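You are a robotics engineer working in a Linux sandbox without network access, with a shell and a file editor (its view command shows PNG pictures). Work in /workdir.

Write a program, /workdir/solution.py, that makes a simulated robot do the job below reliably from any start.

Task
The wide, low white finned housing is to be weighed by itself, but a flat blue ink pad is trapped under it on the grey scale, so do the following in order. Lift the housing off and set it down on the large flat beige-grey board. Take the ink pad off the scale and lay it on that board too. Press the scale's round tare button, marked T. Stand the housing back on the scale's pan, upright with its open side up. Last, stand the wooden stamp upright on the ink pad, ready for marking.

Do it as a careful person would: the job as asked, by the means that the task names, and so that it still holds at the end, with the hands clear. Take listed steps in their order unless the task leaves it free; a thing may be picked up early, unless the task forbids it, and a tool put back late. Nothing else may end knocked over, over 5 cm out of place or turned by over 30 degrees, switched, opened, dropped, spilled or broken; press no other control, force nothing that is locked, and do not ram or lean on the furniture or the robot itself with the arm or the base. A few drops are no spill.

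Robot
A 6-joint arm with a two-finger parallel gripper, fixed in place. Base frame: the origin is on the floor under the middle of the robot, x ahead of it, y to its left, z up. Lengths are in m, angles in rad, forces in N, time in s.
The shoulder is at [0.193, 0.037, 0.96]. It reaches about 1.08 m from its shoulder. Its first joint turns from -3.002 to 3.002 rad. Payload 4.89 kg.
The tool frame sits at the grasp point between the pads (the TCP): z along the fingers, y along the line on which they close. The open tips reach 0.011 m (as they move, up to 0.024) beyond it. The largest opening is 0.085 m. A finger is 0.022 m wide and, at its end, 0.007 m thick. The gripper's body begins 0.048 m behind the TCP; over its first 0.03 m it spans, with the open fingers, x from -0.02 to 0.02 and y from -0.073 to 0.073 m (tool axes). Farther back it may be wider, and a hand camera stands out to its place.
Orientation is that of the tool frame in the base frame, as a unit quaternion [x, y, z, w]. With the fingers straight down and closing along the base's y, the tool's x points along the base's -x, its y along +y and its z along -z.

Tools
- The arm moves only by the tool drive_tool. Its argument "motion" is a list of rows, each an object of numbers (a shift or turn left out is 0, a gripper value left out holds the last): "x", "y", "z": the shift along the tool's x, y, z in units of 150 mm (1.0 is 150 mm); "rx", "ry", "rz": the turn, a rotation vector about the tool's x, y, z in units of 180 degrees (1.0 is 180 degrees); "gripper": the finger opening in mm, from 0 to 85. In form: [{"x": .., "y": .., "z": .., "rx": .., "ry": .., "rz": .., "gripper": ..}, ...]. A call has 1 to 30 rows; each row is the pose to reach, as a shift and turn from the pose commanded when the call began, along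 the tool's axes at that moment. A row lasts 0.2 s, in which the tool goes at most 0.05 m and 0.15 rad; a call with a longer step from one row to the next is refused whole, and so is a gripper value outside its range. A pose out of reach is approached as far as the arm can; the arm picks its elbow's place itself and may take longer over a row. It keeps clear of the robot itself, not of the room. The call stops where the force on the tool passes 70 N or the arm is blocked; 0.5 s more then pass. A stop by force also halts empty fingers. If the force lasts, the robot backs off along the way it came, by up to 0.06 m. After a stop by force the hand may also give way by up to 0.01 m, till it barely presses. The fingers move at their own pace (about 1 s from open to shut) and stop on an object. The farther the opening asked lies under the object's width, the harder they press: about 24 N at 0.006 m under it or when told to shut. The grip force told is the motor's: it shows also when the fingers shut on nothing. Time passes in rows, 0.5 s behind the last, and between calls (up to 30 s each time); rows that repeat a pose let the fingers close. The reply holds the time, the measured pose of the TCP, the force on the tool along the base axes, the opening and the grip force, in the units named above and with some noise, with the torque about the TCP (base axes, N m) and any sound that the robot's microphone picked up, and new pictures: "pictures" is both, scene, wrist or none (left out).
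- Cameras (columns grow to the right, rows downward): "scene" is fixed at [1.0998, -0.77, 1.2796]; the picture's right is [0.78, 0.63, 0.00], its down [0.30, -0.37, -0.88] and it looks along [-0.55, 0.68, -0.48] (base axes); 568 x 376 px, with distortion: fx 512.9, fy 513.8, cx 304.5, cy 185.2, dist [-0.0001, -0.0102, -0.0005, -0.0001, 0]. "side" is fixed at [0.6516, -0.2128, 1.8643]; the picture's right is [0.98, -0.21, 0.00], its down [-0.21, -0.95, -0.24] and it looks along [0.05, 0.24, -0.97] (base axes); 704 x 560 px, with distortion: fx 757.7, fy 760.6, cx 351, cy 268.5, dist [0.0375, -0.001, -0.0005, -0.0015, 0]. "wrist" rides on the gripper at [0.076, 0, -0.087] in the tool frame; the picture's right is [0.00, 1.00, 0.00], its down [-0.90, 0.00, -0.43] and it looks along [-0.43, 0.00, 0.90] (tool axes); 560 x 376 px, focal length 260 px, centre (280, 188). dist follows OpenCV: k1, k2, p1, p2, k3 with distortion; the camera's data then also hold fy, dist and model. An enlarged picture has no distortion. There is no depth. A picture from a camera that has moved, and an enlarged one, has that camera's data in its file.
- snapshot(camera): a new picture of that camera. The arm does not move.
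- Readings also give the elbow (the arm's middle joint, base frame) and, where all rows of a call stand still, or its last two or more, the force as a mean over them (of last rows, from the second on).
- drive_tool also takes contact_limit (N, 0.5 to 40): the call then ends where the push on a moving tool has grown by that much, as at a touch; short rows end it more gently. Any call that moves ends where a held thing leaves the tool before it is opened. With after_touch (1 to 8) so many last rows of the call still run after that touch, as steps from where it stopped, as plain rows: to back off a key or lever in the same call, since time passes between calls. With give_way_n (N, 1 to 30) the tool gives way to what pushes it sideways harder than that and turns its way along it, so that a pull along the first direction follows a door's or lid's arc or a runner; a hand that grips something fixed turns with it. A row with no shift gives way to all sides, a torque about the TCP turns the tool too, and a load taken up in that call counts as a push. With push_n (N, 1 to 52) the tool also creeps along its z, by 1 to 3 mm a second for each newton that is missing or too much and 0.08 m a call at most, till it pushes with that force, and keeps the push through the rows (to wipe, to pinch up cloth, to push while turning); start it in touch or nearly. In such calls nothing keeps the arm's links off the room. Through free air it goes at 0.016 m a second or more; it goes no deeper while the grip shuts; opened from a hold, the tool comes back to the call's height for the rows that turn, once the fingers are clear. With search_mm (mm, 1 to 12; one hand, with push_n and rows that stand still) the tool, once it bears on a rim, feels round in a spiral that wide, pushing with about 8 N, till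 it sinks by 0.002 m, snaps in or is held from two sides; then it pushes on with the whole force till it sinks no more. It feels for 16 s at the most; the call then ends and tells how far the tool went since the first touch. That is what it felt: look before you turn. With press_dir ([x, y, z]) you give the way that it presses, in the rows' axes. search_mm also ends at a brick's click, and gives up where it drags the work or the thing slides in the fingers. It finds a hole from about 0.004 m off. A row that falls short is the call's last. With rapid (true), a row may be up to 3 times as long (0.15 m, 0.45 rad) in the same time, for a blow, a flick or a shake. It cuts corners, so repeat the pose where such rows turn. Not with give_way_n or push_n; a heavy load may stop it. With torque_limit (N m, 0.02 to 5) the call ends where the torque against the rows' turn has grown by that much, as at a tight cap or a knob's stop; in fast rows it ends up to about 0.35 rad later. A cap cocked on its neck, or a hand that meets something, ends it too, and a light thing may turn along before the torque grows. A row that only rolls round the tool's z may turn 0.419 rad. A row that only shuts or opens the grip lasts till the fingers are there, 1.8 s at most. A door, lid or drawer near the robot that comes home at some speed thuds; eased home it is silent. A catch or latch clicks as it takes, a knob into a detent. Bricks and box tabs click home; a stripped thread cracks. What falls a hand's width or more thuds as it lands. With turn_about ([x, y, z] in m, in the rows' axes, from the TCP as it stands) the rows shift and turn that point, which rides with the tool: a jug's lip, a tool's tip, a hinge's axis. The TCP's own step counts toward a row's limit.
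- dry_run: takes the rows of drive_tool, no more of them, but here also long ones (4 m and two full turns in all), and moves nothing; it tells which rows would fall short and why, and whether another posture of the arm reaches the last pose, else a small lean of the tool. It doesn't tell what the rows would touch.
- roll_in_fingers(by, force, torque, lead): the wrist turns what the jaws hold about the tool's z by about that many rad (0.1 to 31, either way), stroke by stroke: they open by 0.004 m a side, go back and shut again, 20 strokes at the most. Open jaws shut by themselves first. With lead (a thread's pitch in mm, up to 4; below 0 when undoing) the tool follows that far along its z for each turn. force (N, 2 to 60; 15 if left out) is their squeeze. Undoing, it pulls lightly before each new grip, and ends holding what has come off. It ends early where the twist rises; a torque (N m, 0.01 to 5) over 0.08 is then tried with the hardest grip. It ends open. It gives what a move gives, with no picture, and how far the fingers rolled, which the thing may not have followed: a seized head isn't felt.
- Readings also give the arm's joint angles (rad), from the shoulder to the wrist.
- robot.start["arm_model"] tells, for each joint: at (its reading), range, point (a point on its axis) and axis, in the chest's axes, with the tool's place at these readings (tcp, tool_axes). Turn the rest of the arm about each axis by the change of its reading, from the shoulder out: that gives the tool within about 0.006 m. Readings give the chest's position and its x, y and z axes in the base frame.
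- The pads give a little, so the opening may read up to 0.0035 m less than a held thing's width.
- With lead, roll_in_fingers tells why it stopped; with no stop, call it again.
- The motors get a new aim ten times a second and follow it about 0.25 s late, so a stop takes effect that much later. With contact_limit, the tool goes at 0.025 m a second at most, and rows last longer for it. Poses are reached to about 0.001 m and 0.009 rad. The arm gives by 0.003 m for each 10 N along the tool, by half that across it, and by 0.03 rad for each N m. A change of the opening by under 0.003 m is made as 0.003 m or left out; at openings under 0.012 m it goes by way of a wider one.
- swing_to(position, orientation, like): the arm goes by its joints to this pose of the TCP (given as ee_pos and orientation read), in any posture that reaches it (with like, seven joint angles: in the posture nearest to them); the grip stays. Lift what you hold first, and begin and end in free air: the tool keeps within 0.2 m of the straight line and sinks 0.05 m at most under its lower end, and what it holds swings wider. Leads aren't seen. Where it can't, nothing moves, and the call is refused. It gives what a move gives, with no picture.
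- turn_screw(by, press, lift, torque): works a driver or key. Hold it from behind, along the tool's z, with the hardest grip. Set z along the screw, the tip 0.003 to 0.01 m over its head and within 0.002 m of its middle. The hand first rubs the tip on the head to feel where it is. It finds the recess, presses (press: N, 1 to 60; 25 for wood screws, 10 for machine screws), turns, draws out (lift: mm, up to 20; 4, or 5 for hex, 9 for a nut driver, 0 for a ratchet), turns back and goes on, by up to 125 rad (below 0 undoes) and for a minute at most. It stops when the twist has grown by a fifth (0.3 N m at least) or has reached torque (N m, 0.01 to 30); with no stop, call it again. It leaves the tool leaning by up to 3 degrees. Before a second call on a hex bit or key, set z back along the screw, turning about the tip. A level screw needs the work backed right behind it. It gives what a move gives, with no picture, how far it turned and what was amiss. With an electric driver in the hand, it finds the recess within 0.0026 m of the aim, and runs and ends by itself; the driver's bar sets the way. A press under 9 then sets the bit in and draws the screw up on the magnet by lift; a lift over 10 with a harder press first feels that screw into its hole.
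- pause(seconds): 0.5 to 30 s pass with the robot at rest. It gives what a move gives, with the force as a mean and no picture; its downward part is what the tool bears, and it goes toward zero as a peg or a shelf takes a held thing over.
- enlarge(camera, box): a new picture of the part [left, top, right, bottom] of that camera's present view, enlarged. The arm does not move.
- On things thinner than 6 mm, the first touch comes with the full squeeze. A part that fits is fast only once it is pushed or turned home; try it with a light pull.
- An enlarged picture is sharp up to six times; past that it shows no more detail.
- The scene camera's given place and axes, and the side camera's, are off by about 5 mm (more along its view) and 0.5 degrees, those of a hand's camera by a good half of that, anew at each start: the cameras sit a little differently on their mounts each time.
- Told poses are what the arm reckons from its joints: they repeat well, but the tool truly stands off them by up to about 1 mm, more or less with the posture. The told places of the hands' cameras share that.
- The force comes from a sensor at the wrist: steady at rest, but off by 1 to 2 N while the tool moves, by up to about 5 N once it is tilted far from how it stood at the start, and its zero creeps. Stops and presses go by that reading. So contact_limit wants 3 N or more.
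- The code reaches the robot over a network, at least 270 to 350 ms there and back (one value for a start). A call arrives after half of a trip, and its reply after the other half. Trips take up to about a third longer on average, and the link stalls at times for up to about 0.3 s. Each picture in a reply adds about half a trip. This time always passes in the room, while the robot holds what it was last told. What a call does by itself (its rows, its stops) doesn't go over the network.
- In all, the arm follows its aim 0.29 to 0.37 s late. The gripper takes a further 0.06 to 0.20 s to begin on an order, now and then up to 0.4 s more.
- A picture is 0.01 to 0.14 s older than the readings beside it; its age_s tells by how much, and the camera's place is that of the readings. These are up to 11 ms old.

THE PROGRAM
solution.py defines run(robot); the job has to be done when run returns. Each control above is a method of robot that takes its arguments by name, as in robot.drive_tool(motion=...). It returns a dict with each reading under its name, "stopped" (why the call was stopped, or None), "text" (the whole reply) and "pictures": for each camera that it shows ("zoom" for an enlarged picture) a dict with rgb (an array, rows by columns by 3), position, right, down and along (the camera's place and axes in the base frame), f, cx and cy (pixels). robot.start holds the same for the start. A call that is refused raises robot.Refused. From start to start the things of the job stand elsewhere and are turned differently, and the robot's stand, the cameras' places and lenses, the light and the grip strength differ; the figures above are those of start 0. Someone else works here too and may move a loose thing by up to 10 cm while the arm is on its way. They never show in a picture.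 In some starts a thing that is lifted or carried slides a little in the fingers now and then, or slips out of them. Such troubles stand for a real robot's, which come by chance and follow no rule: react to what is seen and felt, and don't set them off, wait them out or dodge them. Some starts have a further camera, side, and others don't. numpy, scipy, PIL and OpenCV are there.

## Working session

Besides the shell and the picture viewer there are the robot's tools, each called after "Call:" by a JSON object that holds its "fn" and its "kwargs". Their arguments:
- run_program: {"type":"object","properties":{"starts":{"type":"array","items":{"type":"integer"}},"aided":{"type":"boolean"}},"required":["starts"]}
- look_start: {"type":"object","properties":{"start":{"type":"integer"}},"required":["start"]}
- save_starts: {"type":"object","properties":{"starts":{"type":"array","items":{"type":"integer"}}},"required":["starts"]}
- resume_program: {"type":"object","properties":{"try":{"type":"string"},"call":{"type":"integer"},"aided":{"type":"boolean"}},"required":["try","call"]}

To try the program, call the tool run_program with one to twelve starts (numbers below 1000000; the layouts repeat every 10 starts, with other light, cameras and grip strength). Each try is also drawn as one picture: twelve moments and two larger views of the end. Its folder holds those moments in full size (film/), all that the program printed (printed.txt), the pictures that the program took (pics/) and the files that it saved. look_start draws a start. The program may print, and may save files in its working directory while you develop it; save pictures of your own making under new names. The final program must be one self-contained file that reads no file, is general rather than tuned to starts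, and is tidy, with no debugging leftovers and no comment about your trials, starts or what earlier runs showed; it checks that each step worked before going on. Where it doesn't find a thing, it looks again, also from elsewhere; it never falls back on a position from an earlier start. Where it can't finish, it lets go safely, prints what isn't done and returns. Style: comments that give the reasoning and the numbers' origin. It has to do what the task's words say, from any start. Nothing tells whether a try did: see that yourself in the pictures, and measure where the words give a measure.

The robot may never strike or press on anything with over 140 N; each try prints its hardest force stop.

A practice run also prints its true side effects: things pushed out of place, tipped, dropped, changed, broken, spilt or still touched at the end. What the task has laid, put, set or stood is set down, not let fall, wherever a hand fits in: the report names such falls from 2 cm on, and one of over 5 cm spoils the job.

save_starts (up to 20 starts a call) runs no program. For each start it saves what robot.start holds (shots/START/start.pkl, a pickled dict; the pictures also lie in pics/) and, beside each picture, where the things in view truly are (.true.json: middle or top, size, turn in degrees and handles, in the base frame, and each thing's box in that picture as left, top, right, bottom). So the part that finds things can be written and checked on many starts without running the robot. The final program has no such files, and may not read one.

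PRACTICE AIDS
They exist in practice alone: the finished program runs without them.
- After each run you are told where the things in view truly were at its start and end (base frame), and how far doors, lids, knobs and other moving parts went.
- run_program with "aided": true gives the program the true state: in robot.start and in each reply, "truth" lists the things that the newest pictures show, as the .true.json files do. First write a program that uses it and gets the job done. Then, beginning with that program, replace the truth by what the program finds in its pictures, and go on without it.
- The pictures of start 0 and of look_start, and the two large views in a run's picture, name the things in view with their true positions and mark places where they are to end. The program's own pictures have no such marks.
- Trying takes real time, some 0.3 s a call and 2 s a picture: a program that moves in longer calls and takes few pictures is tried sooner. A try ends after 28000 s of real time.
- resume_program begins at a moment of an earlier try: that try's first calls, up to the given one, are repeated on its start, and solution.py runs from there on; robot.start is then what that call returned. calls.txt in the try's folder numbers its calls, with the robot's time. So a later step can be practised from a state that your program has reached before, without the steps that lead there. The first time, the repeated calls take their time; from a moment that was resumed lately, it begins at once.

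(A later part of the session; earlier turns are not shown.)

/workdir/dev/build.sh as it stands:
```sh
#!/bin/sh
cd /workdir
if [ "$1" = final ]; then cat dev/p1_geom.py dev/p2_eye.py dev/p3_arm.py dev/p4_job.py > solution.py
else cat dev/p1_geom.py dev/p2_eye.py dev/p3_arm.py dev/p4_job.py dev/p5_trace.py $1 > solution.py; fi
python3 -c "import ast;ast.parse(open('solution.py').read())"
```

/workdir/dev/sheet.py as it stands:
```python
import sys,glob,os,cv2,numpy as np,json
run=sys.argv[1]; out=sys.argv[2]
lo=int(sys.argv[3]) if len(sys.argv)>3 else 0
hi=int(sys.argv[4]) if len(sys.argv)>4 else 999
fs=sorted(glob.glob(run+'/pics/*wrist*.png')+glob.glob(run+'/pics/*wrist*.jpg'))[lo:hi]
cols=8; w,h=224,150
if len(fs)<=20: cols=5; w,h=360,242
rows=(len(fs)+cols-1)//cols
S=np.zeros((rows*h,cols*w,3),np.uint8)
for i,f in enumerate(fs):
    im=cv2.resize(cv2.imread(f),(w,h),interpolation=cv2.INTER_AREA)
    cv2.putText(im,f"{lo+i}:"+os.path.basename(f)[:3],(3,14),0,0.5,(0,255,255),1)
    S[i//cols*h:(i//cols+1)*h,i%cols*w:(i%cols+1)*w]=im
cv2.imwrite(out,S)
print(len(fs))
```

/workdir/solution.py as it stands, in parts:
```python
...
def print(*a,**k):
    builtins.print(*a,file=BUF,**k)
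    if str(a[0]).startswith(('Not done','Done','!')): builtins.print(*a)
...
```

Call:
{"fn": "run_program", "kwargs": {"starts": [51,52,53,54,55,56,57,58,59,60], "aided": true}}

```text
start 51: the program ran to its end; ended at 373 s after 205 calls; force stops 0; side effects: none; picture: runs/016_start51/film.png
truly, at the start (base frame, m): wide downlight housing middle [0.698, -0.11, 0.807], turned -90.0 degrees; grey work board middle [0.693, 0.166, 0.763], turned -176.0 degrees; ink pad middle [0.698, -0.11, 0.784], turned -90.0 degrees; kitchen scale tare button middle [0.594, -0.165, 0.779], slid to -0.0 (shut 0.0, open 0.002); kitchen scale pan top [0.698, -0.11, 0.778], turned -90.0 degrees; rubber stamp middle [1.053, -0.084, 0.797], turned 73.0 degrees; kitchen scale middle [0.68, -0.11, 0.769], turned -90.0 degrees
truly, at the end (base frame, m): wide downlight housing middle [0.696, -0.111, 0.795], turned -83.0 degrees; grey work board middle [0.693, 0.166, 0.763], turned -176.0 degrees; ink pad middle [0.775, 0.17, 0.772], turned -116.0 degrees; kitchen scale tare button middle [0.594, -0.165, 0.779], slid to -0.0 (shut 0.0, open 0.002); kitchen scale pan top [0.698, -0.11, 0.778], turned -90.0 degrees; rubber stamp middle [0.776, 0.17, 0.815], turned 64.0 degrees; kitchen scale middle [0.68, -0.11, 0.769], turned -90.0 degrees
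truly, parts that move: kitchen scale tare button slides from 0 (shut) to 2 (open) mm: -0 at the start, -0 to 2 on the way, -0 at the end
! FAULT ('housing', False) [ 0.688 -0.154  0.846]
! FAULT ('pad', False) [ 0.715 -0.055  0.817]
! FAULT ('housing', True) [ 0.73  -0.108  0.833]
! FAULT ('stamp', True) [0.948 0.004 0.835]
Done: the housing is on the tared scale, and the stamp stands on the pad on the board.
! time 372.0 pictures 70 cpu 41 table 0.7597

start 52: the program ran to its end; ended at 400 s after 215 calls; force stops 0; side effects: none; picture: runs/016_start52/film.png
truly, at the start (base frame, m): wide downlight housing middle [0.698, -0.21, 0.807], turned -90.0 degrees; grey work board middle [0.641, 0.148, 0.763], turned -8.0 degrees; kitchen scale tare button middle [0.594, -0.265, 0.779], slid to -0.0 (shut 0.0, open 0.002); kitchen scale pan top [0.698, -0.21, 0.778], turned -90.0 degrees; rubber stamp middle [0.928, -0.166, 0.797], turned 43.0 degrees
truly, at the end (base frame, m): wide downlight housing middle [0.698, -0.209, 0.795], turned -105.0 degrees; grey work board middle [0.641, 0.148, 0.763], turned -8.0 degrees; ink pad middle [0.729, 0.137, 0.772], turned -68.0 degrees; kitchen scale tare button middle [0.594, -0.265, 0.779], slid to -0.0 (shut 0.0, open 0.002); kitchen scale pan top [0.698, -0.21, 0.778], turned -90.0 degrees; rubber stamp middle [0.728, 0.136, 0.815], turned 112.0 degrees; kitchen scale middle [0.68, -0.21, 0.769], turned -90.0 degrees
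truly, parts that move: kitchen scale tare button slides from 0 (shut) to 2 (open) mm: -0 at the start, -0 to 2 on the way, -0 at the end
! FAULT ('housing', False) [ 0.641 -0.139  0.831]
! FAULT ('pad', False) [ 0.701 -0.154  0.817]
! FAULT ('housing', True) [ 0.568 -0.035  0.831]
! FAULT ('stamp', True) [ 0.852 -0.059  0.834]
Done: the housing is on the tared scale, and the stamp stands on the pad on the board.
! time 399.8 pictures 75 cpu 53 table 0.7601

start 53: the program ran to its end; ended at 345 s after 193 calls; force stops 0; side effects: none; picture: runs/016_start53/film.png
truly, at the start (base frame, m): wide downlight housing middle [0.698, -0.16, 0.807], turned -90.0 degrees; grey work board middle [0.629, 0.147, 0.763], turned -166.0 degrees; kitchen scale tare button middle [0.594, -0.215, 0.779], slid to -0.0 (shut 0.0, open 0.002); kitchen scale pan top [0.698, -0.16, 0.778], turned -90.0 degrees; rubber stamp middle [0.921, 0.0, 0.797], turned 15.0 degrees
truly, at the end (base frame, m): wide downlight housing middle [0.699, -0.159, 0.795], turned -73.0 degrees; grey work board middle [0.629, 0.147, 0.763], turned -166.0 degrees; ink pad middle [0.709, 0.166, 0.772], turned -106.0 degrees; kitchen scale tare button middle [0.594, -0.215, 0.779], slid to -0.0 (shut 0.0, open 0.002); kitchen scale pan top [0.698, -0.16, 0.778], turned -90.0 degrees; rubber stamp middle [0.708, 0.167, 0.815], turned 74.0 degrees; kitchen scale middle [0.68, -0.16, 0.769], turned -90.0 degrees
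truly, parts that move: kitchen scale tare button slides from 0 (shut) to 2 (open) mm: -0 at the start, -0 to 2 on the way, -0 at the end
! FAULT ('housing', False) [ 0.642 -0.114  0.847]
! held housing 14 [0.009 0.149]
! FAULT ('pad', False) [ 0.701 -0.071  0.817]
! FAULT ('housing', True) [0.667 0.02  0.821]
! held housing 44 [0.007 0.083]
! FAULT ('stamp', True) [0.821 0.056 0.841]
! held stamp 56 [0.006 0.117]
! held stamp 59 [0.01  0.032]
Done: the housing is on the tared scale, and the stamp stands on the pad on the board.
! time 344.4 pictures 68 cpu 40 table 0.7600

start 54: the program ran to its end; ended at 448 s after 245 calls; force stops 0; side effects: none; picture: runs/016_start54/film.png
truly, at the start (base frame, m): wide downlight housing middle [0.648, -0.21, 0.807], turned -90.0 degrees; grey work board middle [0.724, 0.122, 0.763], turned 17.0 degrees; ink pad middle [0.648, -0.21, 0.784], turned -90.0 degrees; kitchen scale tare button middle [0.544, -0.265, 0.779], slid to -0.0 (shut 0.0, open 0.002); kitchen scale pan top [0.648, -0.21, 0.778], turned -90.0 degrees; rubber stamp middle [1.044, -0.298, 0.797], turned -36.0 degrees; kitchen scale middle [0.63, -0.21, 0.769], turned -90.0 degrees
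truly, at the end (base frame, m): wide downlight housing middle [0.65, -0.21, 0.795], turned -104.0 degrees; grey work board middle [0.724, 0.122, 0.763], turned 17.0 degrees; ink pad middle [0.646, 0.098, 0.772], turned -102.0 degrees; kitchen scale tare button middle [0.544, -0.265, 0.779], slid to -0.0 (shut 0.0, open 0.002); kitchen scale pan top [0.648, -0.21, 0.778], turned -90.0 degrees; rubber stamp middle [0.646, 0.099, 0.815], turned -103.0 degrees; kitchen scale middle [0.63, -0.21, 0.769], turned -90.0 degrees
truly, parts that move: kitchen scale tare button slides from 0 (shut) to 2 (open) mm: -0 at the start, -0 to 2 on the way, -0 at the end
! FAULT ('housing', False) [ 0.687 -0.185  0.844]
! FAULT ('pad', False) [ 0.648 -0.14   0.817]
! 164.0 carry<put  stopped in row 5: the held thing left the tool; the commanded pose is 
! 193.0 carry<put  stopped in row 6: the held thing left the tool; the commanded pose is 
! FAULT ('housing', True) [0.823 0.026 0.826]
! FAULT ('stamp', True) [ 0.912 -0.193  0.832]
Done: the housing is on the tared scale, and the stamp stands on the pad on the board.
! time 447.7 pictures 83 cpu 52 table 0.7599

start 55: the program ran to its end; ended at 380 s after 211 calls; force stops 0; side effects: none; picture: runs/016_start55/film.png
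truly, at the start (base frame, m): wide downlight housing middle [0.698, -0.16, 0.807], turned -90.0 degrees; grey work board middle [0.614, 0.179, 0.763], turned -3.0 degrees; kitchen scale tare button middle [0.594, -0.215, 0.779], slid to -0.0 (shut 0.0, open 0.002); kitchen scale pan top [0.698, -0.16, 0.778], turned -90.0 degrees; rubber stamp middle [0.78, -0.036, 0.797], turned -21.0 degrees
truly, at the end (base frame, m): wide downlight housing middle [0.697, -0.16, 0.795], turned -90.0 degrees; grey work board middle [0.614, 0.179, 0.763], turned -3.0 degrees; ink pad middle [0.701, 0.178, 0.772], turned -92.0 degrees; kitchen scale tare button middle [0.594, -0.215, 0.779], slid to -0.0 (shut 0.0, open 0.002); kitchen scale pan top [0.698, -0.16, 0.778], turned -90.0 degrees; rubber stamp middle [0.701, 0.179, 0.815], turned -91.0 degrees; kitchen scale middle [0.68, -0.16, 0.769], turned -90.0 degrees
truly, parts that move: kitchen scale tare button slides from 0 (shut) to 2 (open) mm: -0 at the start, -0 to 2 on the way, -0 at the end
! FAULT ('housing', False) [ 0.624 -0.084  0.833]
! FAULT ('pad', False) [ 0.678 -0.082  0.828]
! FAULT ('housing', True) [ 0.572 -0.05   0.832]
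! FAULT ('stamp', True) [0.732 0.031 0.84 ]
! 319.0 grip<carry  stopped in row 2: the held thing left the tool; the commanded pose is 
Done: the housing is on the tared scale, and the stamp stands on the pad on the board.
! time 379.8 pictures 73 cpu 49 table 0.7598

start 56: the program ran to its end; ended at 380 s after 217 calls; force stops 0; side effects: none; picture: runs/016_start56/film.png
truly, at the start (base frame, m): wide downlight housing middle [0.698, -0.16, 0.807], turned -90.0 degrees; grey work board middle [0.61, 0.164, 0.763], turned 93.0 degrees; kitchen scale tare button middle [0.594, -0.215, 0.779], slid to -0.0 (shut 0.0, open 0.002); kitchen scale pan top [0.698, -0.16, 0.778], turned -90.0 degrees; rubber stamp middle [0.995, -0.102, 0.797], turned 10.0 degrees
truly, at the end (base frame, m): wide downlight housing middle [0.699, -0.161, 0.795], turned -90.0 degrees; grey work board middle [0.61, 0.164, 0.763], turned 93.0 degrees; ink pad middle [0.615, 0.08, 0.772], turned -87.0 degrees; kitchen scale tare button middle [0.594, -0.215, 0.779], slid to -0.0 (shut 0.0, open 0.002); kitchen scale pan top [0.698, -0.16, 0.778], turned -90.0 degrees; rubber stamp middle [0.615, 0.08, 0.815], turned 92.0 degrees; kitchen scale middle [0.68, -0.16, 0.769], turned -90.0 degrees
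truly, parts that move: kitchen scale tare button slides from 0 (shut) to 2 (open) mm: -0 at the start, -0 to 2 on the way, -0 at the end
! FAULT ('housing', False) [ 0.672 -0.119  0.844]
! FAULT ('pad', False) [ 0.674 -0.096  0.816]
! FAULT ('housing', True) [0.564 0.109 0.83 ]
! FAULT ('stamp', True) [ 0.918 -0.078  0.835]
Done: the housing is on the tared scale, and the stamp stands on the pad on the board.
! time 379.4 pictures 76 cpu 46 table 0.7594

start 57: the program ran to its end; ended at 395 s after 214 calls; force stops 0; side effects: none; picture: runs/016_start57/film.png
truly, at the start (base frame, m): wide downlight housing middle [0.748, -0.16, 0.807], turned -90.0 degrees; grey work board middle [0.607, 0.21, 0.763], turned 179.0 degrees; ink pad middle [0.748, -0.16, 0.784], turned -90.0 degrees; kitchen scale tare button middle [0.644, -0.215, 0.779], slid to -0.0 (shut 0.0, open 0.002); kitchen scale pan top [0.748, -0.16, 0.778], turned -90.0 degrees; rubber stamp middle [0.849, -0.015, 0.797], turned -94.0 degrees; kitchen scale middle [0.73, -0.16, 0.769], turned -90.0 degrees
truly, at the end (base frame, m): wide downlight housing middle [0.748, -0.159, 0.795], turned -97.0 degrees; grey work board middle [0.607, 0.21, 0.763], turned 179.0 degrees; ink pad middle [0.69, 0.207, 0.772], turned -31.0 degrees; kitchen scale tare button middle [0.644, -0.215, 0.779], slid to -0.0 (shut 0.0, open 0.002); kitchen scale pan top [0.748, -0.16, 0.778], turned -90.0 degrees; rubber stamp middle [0.689, 0.206, 0.815], turned 152.0 degrees; kitchen scale middle [0.73, -0.16, 0.769], turned -90.0 degrees
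truly, parts that move: kitchen scale tare button slides from 0 (shut) to 2 (open) mm: -0 at the start, -0 to 2 on the way, -0 at the end
! FAULT ('housing', False) [ 0.67  -0.106  0.837]
! 58.4 grip<put  stopped in row 2: the held thing left the tool; the commanded pose is 
! FAULT ('pad', False) [ 0.734 -0.076  0.817]
! noticed stamp 29
! held housing 42 [0.01  0.154]
! FAULT ('housing', True) [ 0.569 -0.004  0.82 ]
! FAULT ('stamp', True) [0.826 0.007 0.842]
Done: the housing is on the tared scale, and the stamp stands on the pad on the board.
! time 394.2 pictures 75 cpu 50 table 0.7596

start 58: the program ran to its end; ended at 455 s after 257 calls; force stops 0; side effects: none; picture: runs/016_start58/film.png
truly, at the start (base frame, m): wide downlight housing middle [0.648, -0.21, 0.807], turned -90.0 degrees; grey work board middle [0.765, 0.129, 0.763], turned 105.0 degrees; kitchen scale tare button middle [0.544, -0.265, 0.779], slid to -0.0 (shut 0.0, open 0.002); kitchen scale pan top [0.648, -0.21, 0.778], turned -90.0 degrees; rubber stamp middle [0.886, -0.336, 0.797], turned -62.0 degrees; kitchen scale middle [0.63, -0.21, 0.769], turned -90.0 degrees
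truly, at the end (base frame, m): wide downlight housing middle [0.648, -0.211, 0.795], turned -109.0 degrees; grey work board middle [0.765, 0.129, 0.763], turned 105.0 degrees; ink pad middle [0.788, 0.05, 0.772], turned -104.0 degrees; kitchen scale tare button middle [0.544, -0.265, 0.779], slid to -0.0 (shut 0.0, open 0.002); kitchen scale pan top [0.648, -0.21, 0.778], turned -90.0 degrees; rubber stamp middle [0.788, 0.049, 0.815], turned 76.0 degrees; kitchen scale middle [0.63, -0.21, 0.769], turned -90.0 degrees
truly, parts that move: kitchen scale tare button slides from 0 (shut) to 2 (open) mm: -0 at the start, -0 to 2 on the way, -0 at the end
! FAULT ('housing', False) [ 0.673 -0.141  0.832]
! FAULT ('pad', False) [ 0.691 -0.132  0.818]
! FAULT ('housing', True) [0.647 0.096 0.828]
! FAULT ('stamp', True) [ 0.844 -0.22   0.836]
Done: the housing is on the tared scale, and the stamp stands on the pad on the board.
! time 454.2 pictures 90 cpu 68 table 0.7604

start 59: the program ran to its end; ended at 356 s after 196 calls; force stops 0; side effects: none; picture: runs/016_start59/film.png
truly, at the start (base frame, m): wide downlight housing middle [0.648, -0.21, 0.807], turned -90.0 degrees; grey work board middle [0.707, 0.108, 0.763], turned -88.0 degrees; kitchen scale tare button middle [0.544, -0.265, 0.779], slid to -0.0 (shut 0.0, open 0.002); kitchen scale pan top [0.648, -0.21, 0.778], turned -90.0 degrees; rubber stamp middle [0.788, -0.168, 0.797], turned 7.0 degrees
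truly, at the end (base frame, m): wide downlight housing middle [0.647, -0.212, 0.795], turned -88.0 degrees; grey work board middle [0.707, 0.108, 0.763], turned -88.0 degrees; ink pad middle [0.713, 0.019, 0.772], turned -87.0 degrees; kitchen scale tare button middle [0.544, -0.265, 0.779], slid to -0.0 (shut 0.0, open 0.002); kitchen scale pan top [0.648, -0.21, 0.778], turned -90.0 degrees; rubber stamp middle [0.719, 0.019, 0.815], turned 89.0 degrees; kitchen scale middle [0.63, -0.21, 0.769], turned -90.0 degrees
truly, parts that move: kitchen scale tare button slides from 0 (shut) to 2 (open) mm: -0 at the start, -0 to 2 on the way, -0 at the end
! FAULT ('housing', False) [ 0.67  -0.135  0.832]
! FAULT ('pad', False) [ 0.669 -0.136  0.816]
! FAULT ('housing', True) [ 0.604 -0.008  0.83 ]
! FAULT ('stamp', True) [ 0.76  -0.134  0.852]
! held stamp 57 [0.024 0.306]
Done: the housing is on the tared scale, and the stamp stands on the pad on the board.
! time 355.4 pictures 69 cpu 46 table 0.7592

start 60: the program ran to its end; ended at 444 s after 252 calls; force stops 0; side effects: none; picture: runs/016_start60/film.png
truly, at the start (base frame, m): wide downlight housing middle [0.748, -0.11, 0.807], turned -90.0 degrees; grey work board middle [0.649, 0.207, 0.763], turned 6.0 degrees; kitchen scale tare button middle [0.644, -0.165, 0.779], slid to -0.0 (shut 0.0, open 0.002); kitchen scale pan top [0.748, -0.11, 0.778], turned -90.0 degrees; rubber stamp middle [0.986, -0.245, 0.797], turned -32.0 degrees; kitchen scale middle [0.73, -0.11, 0.769], turned -90.0 degrees
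truly, at the end (base frame, m): wide downlight housing middle [0.747, -0.11, 0.795], turned -84.0 degrees; grey work board middle [0.649, 0.207, 0.763], turned 6.0 degrees; ink pad middle [0.713, 0.265, 0.772], turned -111.0 degrees; kitchen scale tare button middle [0.644, -0.165, 0.779], slid to -0.0 (shut 0.0, open 0.002); kitchen scale pan top [0.748, -0.11, 0.778], turned -90.0 degrees; rubber stamp middle [0.712, 0.264, 0.815], turned -112.0 degrees; kitchen scale middle [0.73, -0.11, 0.769], turned -90.0 degrees
truly, parts that move: kitchen scale tare button slides from 0 (shut) to 2 (open) mm: -0 at the start, -0 to 2 on the way, -0 at the end
! FAULT ('housing', False) [ 0.719 -0.132  0.845]
! FAULT ('pad', False) [ 0.748 -0.066  0.816]
! FAULT ('housing', True) [0.686 0.04  0.82 ]
! FAULT ('stamp', True) [ 0.942 -0.198  0.832]
! held stamp 62 [0.008 0.324]
! noticed pad 65
! 332.9 carry<put  stopped in row 4: the held thing left the tool; the commanded pose is 
Done: the housing is on the tared scale, and the stamp stands on the pad on the board.
! time 443.2 pictures 90 cpu 69 table 0.7599
```

```bash
cd /workdir && dev/build.sh final && cp solution.py dev/final_v3.py && wc -l solution.py && grep -nE "truth|pickle|open\(|debug|FAULT|start [0-9]" solution.py; awk 'length>104' solution.py
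```

```text
1242 solution.py
```

Call:
{"fn": "run_program", "kwargs": {"starts": [120,121,122,123,124,125,126,127,128,129]}}

```text
start 120: the program ran to its end; ended at 269 s after 152 calls; force stops 0; side effects: none; picture: runs/017_start120/film.png
truly, at the start (base frame, m): wide downlight housing middle [0.748, -0.11, 0.807], turned -90.0 degrees; grey work board middle [0.649, 0.207, 0.763], turned 6.0 degrees; kitchen scale tare button middle [0.644, -0.165, 0.779], slid to -0.0 (shut 0.0, open 0.002); kitchen scale pan top [0.748, -0.11, 0.778], turned -90.0 degrees; rubber stamp middle [0.986, -0.245, 0.797], turned -32.0 degrees; kitchen scale middle [0.73, -0.11, 0.769], turned -90.0 degrees
truly, at the end (base frame, m): wide downlight housing middle [0.75, -0.112, 0.795], turned -84.0 degrees; grey work board middle [0.649, 0.207, 0.763], turned 7.0 degrees; ink pad middle [0.737, 0.219, 0.772], turned -113.0 degrees; kitchen scale tare button middle [0.644, -0.165, 0.779], slid to -0.0 (shut 0.0, open 0.002); kitchen scale pan top [0.748, -0.11, 0.778], turned -90.0 degrees; rubber stamp middle [0.737, 0.218, 0.815], turned -114.0 degrees; kitchen scale middle [0.73, -0.11, 0.769], turned -90.0 degrees
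truly, parts that move: kitchen scale tare button slides from 0 (shut) to 2 (open) mm: -0 at the start, -0 to 2 on the way, -0 at the end
Done: the housing is on the tared scale, and the stamp stands on the pad on the board.

start 121: the program ran to its end; ended at 245 s after 138 calls; force stops 0; side effects: none; picture: runs/017_start121/film.png
truly, at the start (base frame, m): wide downlight housing middle [0.698, -0.11, 0.807], turned -90.0 degrees; grey work board middle [0.693, 0.166, 0.763], turned -176.0 degrees; ink pad middle [0.698, -0.11, 0.784], turned -90.0 degrees; kitchen scale tare button middle [0.594, -0.165, 0.779], slid to -0.0 (shut 0.0, open 0.002); kitchen scale pan top [0.698, -0.11, 0.778], turned -90.0 degrees; rubber stamp middle [1.053, -0.084, 0.797], turned 73.0 degrees; kitchen scale middle [0.68, -0.11, 0.769], turned -90.0 degrees
truly, at the end (base frame, m): wide downlight housing middle [0.698, -0.11, 0.795], turned -90.0 degrees; grey work board middle [0.693, 0.166, 0.763], turned -176.0 degrees; ink pad middle [0.776, 0.17, 0.772], turned -116.0 degrees; kitchen scale tare button middle [0.594, -0.165, 0.779], slid to -0.0 (shut 0.0, open 0.002); kitchen scale pan top [0.698, -0.11, 0.778], turned -90.0 degrees; rubber stamp middle [0.776, 0.17, 0.815], turned 64.0 degrees; kitchen scale middle [0.68, -0.11, 0.769], turned -90.0 degrees
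truly, parts that move: kitchen scale tare button slides from 0 (shut) to 2 (open) mm: -0 at the start, -0 to 2 on the way, -0 at the end
Done: the housing is on the tared scale, and the stamp stands on the pad on the board.

start 122: the program ran to its end; ended at 266 s after 150 calls; force stops 0; side effects: none; picture: runs/017_start122/film.png
truly, at the start (base frame, m): wide downlight housing middle [0.698, -0.21, 0.807], turned -90.0 degrees; grey work board middle [0.641, 0.148, 0.763], turned -8.0 degrees; kitchen scale tare button middle [0.594, -0.265, 0.779], slid to -0.0 (shut 0.0, open 0.002); kitchen scale pan top [0.698, -0.21, 0.778], turned -90.0 degrees; rubber stamp middle [0.928, -0.166, 0.797], turned 43.0 degrees
truly, at the end (base frame, m): wide downlight housing middle [0.699, -0.211, 0.795], turned -106.0 degrees; grey work board middle [0.641, 0.148, 0.763], turned -8.0 degrees; ink pad middle [0.728, 0.136, 0.772], turned -68.0 degrees; kitchen scale tare button middle [0.594, -0.265, 0.779], slid to -0.0 (shut 0.0, open 0.002); kitchen scale pan top [0.698, -0.21, 0.778], turned -90.0 degrees; rubber stamp middle [0.73, 0.136, 0.815], turned 113.0 degrees; kitchen scale middle [0.68, -0.21, 0.769], turned -90.0 degrees
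truly, parts that move: kitchen scale tare button slides from 0 (shut) to 2 (open) mm: -0 at the start, -0 to 2 on the way, -0 at the end
Done: the housing is on the tared scale, and the stamp stands on the pad on the board.

start 123: the program ran to its end; ended at 260 s after 155 calls; force stops 0; side effects: none; picture: runs/017_start123/film.png
truly, at the start (base frame, m): wide downlight housing middle [0.698, -0.16, 0.807], turned -90.0 degrees; grey work board middle [0.629, 0.147, 0.763], turned -166.0 degrees; ink pad middle [0.698, -0.16, 0.784], turned -90.0 degrees; kitchen scale tare button middle [0.594, -0.215, 0.779], slid to -0.0 (shut 0.0, open 0.002); kitchen scale pan top [0.698, -0.16, 0.778], turned -90.0 degrees; rubber stamp middle [0.921, 0.0, 0.797], turned 15.0 degrees; kitchen scale middle [0.68, -0.16, 0.769], turned -90.0 degrees
truly, at the end (base frame, m): wide downlight housing middle [0.699, -0.162, 0.795], turned -73.0 degrees; grey work board middle [0.629, 0.147, 0.763], turned -166.0 degrees; ink pad middle [0.71, 0.164, 0.772], turned -106.0 degrees; kitchen scale tare button middle [0.594, -0.215, 0.779], slid to -0.0 (shut 0.0, open 0.002); kitchen scale pan top [0.698, -0.16, 0.778], turned -90.0 degrees; rubber stamp middle [0.711, 0.165, 0.815], turned 75.0 degrees; kitchen scale middle [0.68, -0.16, 0.769], turned -90.0 degrees
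truly, parts that move: kitchen scale tare button slides from 0 (shut) to 2 (open) mm: -0 at the start, -0 to 2 on the way, -0 at the end
Done: the housing is on the tared scale, and the stamp stands on the pad on the board.

start 124: the program ran to its end; ended at 295 s after 171 calls; force stops 0; side effects: none; picture: runs/017_start124/film.png
truly, at the start (base frame, m): wide downlight housing middle [0.648, -0.21, 0.807], turned -90.0 degrees; grey work board middle [0.724, 0.122, 0.763], turned 17.0 degrees; kitchen scale tare button middle [0.544, -0.265, 0.779], slid to -0.0 (shut 0.0, open 0.002); kitchen scale pan top [0.648, -0.21, 0.778], turned -90.0 degrees; rubber stamp middle [1.044, -0.298, 0.797], turned -36.0 degrees; kitchen scale middle [0.63, -0.21, 0.769], turned -90.0 degrees
truly, at the end (base frame, m): wide downlight housing middle [0.649, -0.209, 0.795], turned -108.0 degrees; grey work board middle [0.724, 0.122, 0.763], turned 17.0 degrees; ink pad middle [0.644, 0.098, 0.772], turned -103.0 degrees; kitchen scale tare button middle [0.544, -0.265, 0.779], slid to -0.0 (shut 0.0, open 0.002); kitchen scale pan top [0.648, -0.21, 0.778], turned -90.0 degrees; rubber stamp middle [0.643, 0.099, 0.815], turned 78.0 degrees; kitchen scale middle [0.63, -0.21, 0.769], turned -90.0 degrees
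truly, parts that move: kitchen scale tare button slides from 0 (shut) to 2 (open) mm: -0 at the start, -0 to 2 on the way, -0 at the end
Done: the housing is on the tared scale, and the stamp stands on the pad on the board.

start 125: the program ran to its end; ended at 305 s after 181 calls; force stops 0; side effects: none; picture: runs/017_start125/film.png
truly, at the start (base frame, m): wide downlight housing middle [0.698, -0.16, 0.807], turned -90.0 degrees; grey work board middle [0.614, 0.179, 0.763], turned -3.0 degrees; ink pad middle [0.698, -0.16, 0.784], turned -90.0 degrees; kitchen scale tare button middle [0.594, -0.215, 0.779], slid to -0.0 (shut 0.0, open 0.002); kitchen scale pan top [0.698, -0.16, 0.778], turned -90.0 degrees; rubber stamp middle [0.78, -0.036, 0.797], turned -21.0 degrees; kitchen scale middle [0.68, -0.16, 0.769], turned -90.0 degrees
truly, at the end (base frame, m): wide downlight housing middle [0.699, -0.16, 0.795], turned -90.0 degrees; grey work board middle [0.614, 0.179, 0.763], turned -3.0 degrees; ink pad middle [0.702, 0.175, 0.772], turned -92.0 degrees; kitchen scale tare button middle [0.594, -0.215, 0.779], slid to -0.0 (shut 0.0, open 0.002); kitchen scale pan top [0.698, -0.16, 0.778], turned -90.0 degrees; rubber stamp middle [0.702, 0.174, 0.815], turned -92.0 degrees; kitchen scale middle [0.68, -0.16, 0.769], turned -90.0 degrees
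truly, parts that move: kitchen scale tare button slides from 0 (shut) to 2 (open) mm: -0 at the start, -0 to 2 on the way, -0 at the end
Done: the housing is on the tared scale, and the stamp stands on the pad on the board.

start 126: the program ran to its end; ended at 249 s after 150 calls; force stops 0; side effects: none; picture: runs/017_start126/film.png
truly, at the start (base frame, m): wide downlight housing middle [0.698, -0.16, 0.807], turned -90.0 degrees; grey work board middle [0.61, 0.164, 0.763], turned 93.0 degrees; kitchen scale tare button middle [0.594, -0.215, 0.779], slid to -0.0 (shut 0.0, open 0.002); kitchen scale pan top [0.698, -0.16, 0.778], turned -90.0 degrees; rubber stamp middle [0.995, -0.102, 0.797], turned 10.0 degrees; kitchen scale middle [0.68, -0.16, 0.769], turned -90.0 degrees
truly, at the end (base frame, m): wide downlight housing middle [0.698, -0.161, 0.795], turned -90.0 degrees; grey work board middle [0.61, 0.164, 0.763], turned 93.0 degrees; ink pad middle [0.616, 0.081, 0.772], turned -87.0 degrees; kitchen scale tare button middle [0.594, -0.215, 0.779], slid to -0.0 (shut 0.0, open 0.002); kitchen scale pan top [0.698, -0.16, 0.778], turned -90.0 degrees; rubber stamp middle [0.616, 0.082, 0.815], turned -86.0 degrees; kitchen scale middle [0.68, -0.16, 0.769], turned -90.0 degrees
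truly, parts that move: kitchen scale tare button slides from 0 (shut) to 2 (open) mm: -0 at the start, -0 to 2 on the way, -0 at the end
Done: the housing is on the tared scale, and the stamp stands on the pad on the board.

start 127: the program ran to its end; ended at 266 s after 148 calls; force stops 0; side effects: none; picture: runs/017_start127/film.png
truly, at the start (base frame, m): wide downlight housing middle [0.748, -0.16, 0.807], turned -90.0 degrees; grey work board middle [0.607, 0.21, 0.763], turned 179.0 degrees; kitchen scale tare button middle [0.644, -0.215, 0.779], slid to -0.0 (shut 0.0, open 0.002); kitchen scale pan top [0.748, -0.16, 0.778], turned -90.0 degrees; rubber stamp middle [0.849, -0.015, 0.797], turned -94.0 degrees
truly, at the end (base frame, m): wide downlight housing middle [0.748, -0.161, 0.795], turned -92.0 degrees; grey work board middle [0.607, 0.21, 0.763], turned 179.0 degrees; ink pad middle [0.689, 0.209, 0.772], turned -60.0 degrees; kitchen scale tare button middle [0.644, -0.215, 0.779], slid to -0.0 (shut 0.0, open 0.002); kitchen scale pan top [0.748, -0.16, 0.778], turned -90.0 degrees; rubber stamp middle [0.689, 0.208, 0.815], turned -60.0 degrees; kitchen scale middle [0.73, -0.16, 0.769], turned -90.0 degrees
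truly, parts that move: kitchen scale tare button slides from 0 (shut) to 2 (open) mm: -0 at the start, -0 to 2 on the way, -0 at the end
Done: the housing is on the tared scale, and the stamp stands on the pad on the board.

start 128: the program ran to its end; ended at 255 s after 148 calls; force stops 0; side effects: none; picture: runs/017_start128/film.png
truly, at the start (base frame, m): wide downlight housing middle [0.648, -0.21, 0.807], turned -90.0 degrees; grey work board middle [0.765, 0.129, 0.763], turned 105.0 degrees; ink pad middle [0.648, -0.21, 0.784], turned -90.0 degrees; kitchen scale tare button middle [0.544, -0.265, 0.779], slid to -0.0 (shut 0.0, open 0.002); kitchen scale pan top [0.648, -0.21, 0.778], turned -90.0 degrees; rubber stamp middle [0.886, -0.336, 0.797], turned -62.0 degrees; kitchen scale middle [0.63, -0.21, 0.769], turned -90.0 degrees
truly, at the end (base frame, m): wide downlight housing middle [0.648, -0.21, 0.795], turned -107.0 degrees; grey work board middle [0.765, 0.129, 0.763], turned 105.0 degrees; ink pad middle [0.785, 0.047, 0.772], turned -105.0 degrees; kitchen scale tare button middle [0.544, -0.265, 0.779], slid to -0.0 (shut 0.0, open 0.002); kitchen scale pan top [0.648, -0.21, 0.778], turned -90.0 degrees; rubber stamp middle [0.785, 0.047, 0.815], turned -105.0 degrees; kitchen scale middle [0.63, -0.21, 0.769], turned -90.0 degrees
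truly, parts that move: kitchen scale tare button slides from 0 (shut) to 2 (open) mm: -0 at the start, -0 to 2 on the way, -0 at the end
Done: the housing is on the tared scale, and the stamp stands on the pad on the board.

start 129: the program ran to its end; ended at 249 s after 146 calls; force stops 0; side effects: none; picture: runs/017_start129/film.png
truly, at the start (base frame, m): wide downlight housing middle [0.648, -0.21, 0.807], turned -90.0 degrees; grey work board middle [0.707, 0.108, 0.763], turned -88.0 degrees; kitchen scale tare button middle [0.544, -0.265, 0.779], slid to -0.0 (shut 0.0, open 0.002); kitchen scale pan top [0.648, -0.21, 0.778], turned -90.0 degrees; rubber stamp middle [0.788, -0.168, 0.797], turned 7.0 degrees; kitchen scale middle [0.63, -0.21, 0.769], turned -90.0 degrees
truly, at the end (base frame, m): wide downlight housing middle [0.649, -0.209, 0.795], turned -90.0 degrees; grey work board middle [0.707, 0.108, 0.763], turned -88.0 degrees; ink pad middle [0.713, 0.021, 0.772], turned -87.0 degrees; kitchen scale tare button middle [0.544, -0.265, 0.779], slid to -0.0 (shut 0.0, open 0.002); kitchen scale pan top [0.648, -0.21, 0.778], turned -90.0 degrees; rubber stamp middle [0.713, 0.02, 0.815], turned 93.0 degrees; kitchen scale middle [0.63, -0.21, 0.769], turned -90.0 degrees
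truly, parts that move: kitchen scale tare button slides from 0 (shut) to 2 (open) mm: -0 at the start, -0 to 2 on the way, -0 at the end
Done: the housing is on the tared scale, and the stamp stands on the pad on the board.
```

```bash
cd /workdir && for s in 123 124 125; do python3 dev/sheet.py runs/017_start$s /tmp/s$s.png; done; python3 - <<'EOF'
import cv2,glob,numpy as np
rows=[]
for s in range(120,130):
    d=f'runs/017_start{s}'
    sc=sorted(glob.glob(d+'/film/*'))[-1]
    w=sorted(glob.glob(d+'/pics/*wrist.png'))
    a=cv2.resize(cv2.imread(sc),(360,238),interpolation=cv2.INTER_AREA)
    b=cv2.resize(cv2.imread(w[-5]),(355,238),interpolation=cv2.INTER_AREA)
    im=np.hstack([a,b]); cv2.putText(im,str(s),(5,20),0,0.7,(0,255,255),2); rows.append(im)
    # runs of 3+ moves without a picture: one per take, set-down and button press
    kinds=[l.split()[-1] for l in open(d+'/calls.txt')]
    runs=[len(x) for x in ''.join('d' if k=='drive_tool' else ' ' for k in kinds).split() if len(x)>=4]
    print(s,len(runs),runs)
cv2.imwrite('/tmp/ends.png',np.vstack([np.hstack(rows[i:i+2]) for i in range(0,10,2)]))
EOF
cmp solution.py runs/017_start129/solution.py && echo same file
```

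```text
60
68
70
120 9 [4, 4, 4, 4, 6, 4, 4, 4, 4]
121 9 [4, 4, 4, 4, 6, 4, 4, 4, 4]
122 9 [4, 4, 4, 4, 6, 4, 4, 4, 4]
123 11 [4, 4, 4, 5, 4, 4, 6, 4, 4, 4, 4]
124 11 [4, 4, 4, 5, 4, 4, 6, 4, 4, 4, 4]
125 13 [4, 4, 4, 5, 4, 4, 6, 4, 4, 4, 4, 4, 4]
126 9 [4, 4, 4, 4, 6, 4, 4, 4, 4]
127 9 [4, 4, 4, 4, 6, 4, 4, 4, 4]
128 9 [4, 4, 4, 4, 6, 4, 4, 4, 4]
129 9 [4, 4, 4, 4, 6, 4, 4, 4, 4]
same file
```

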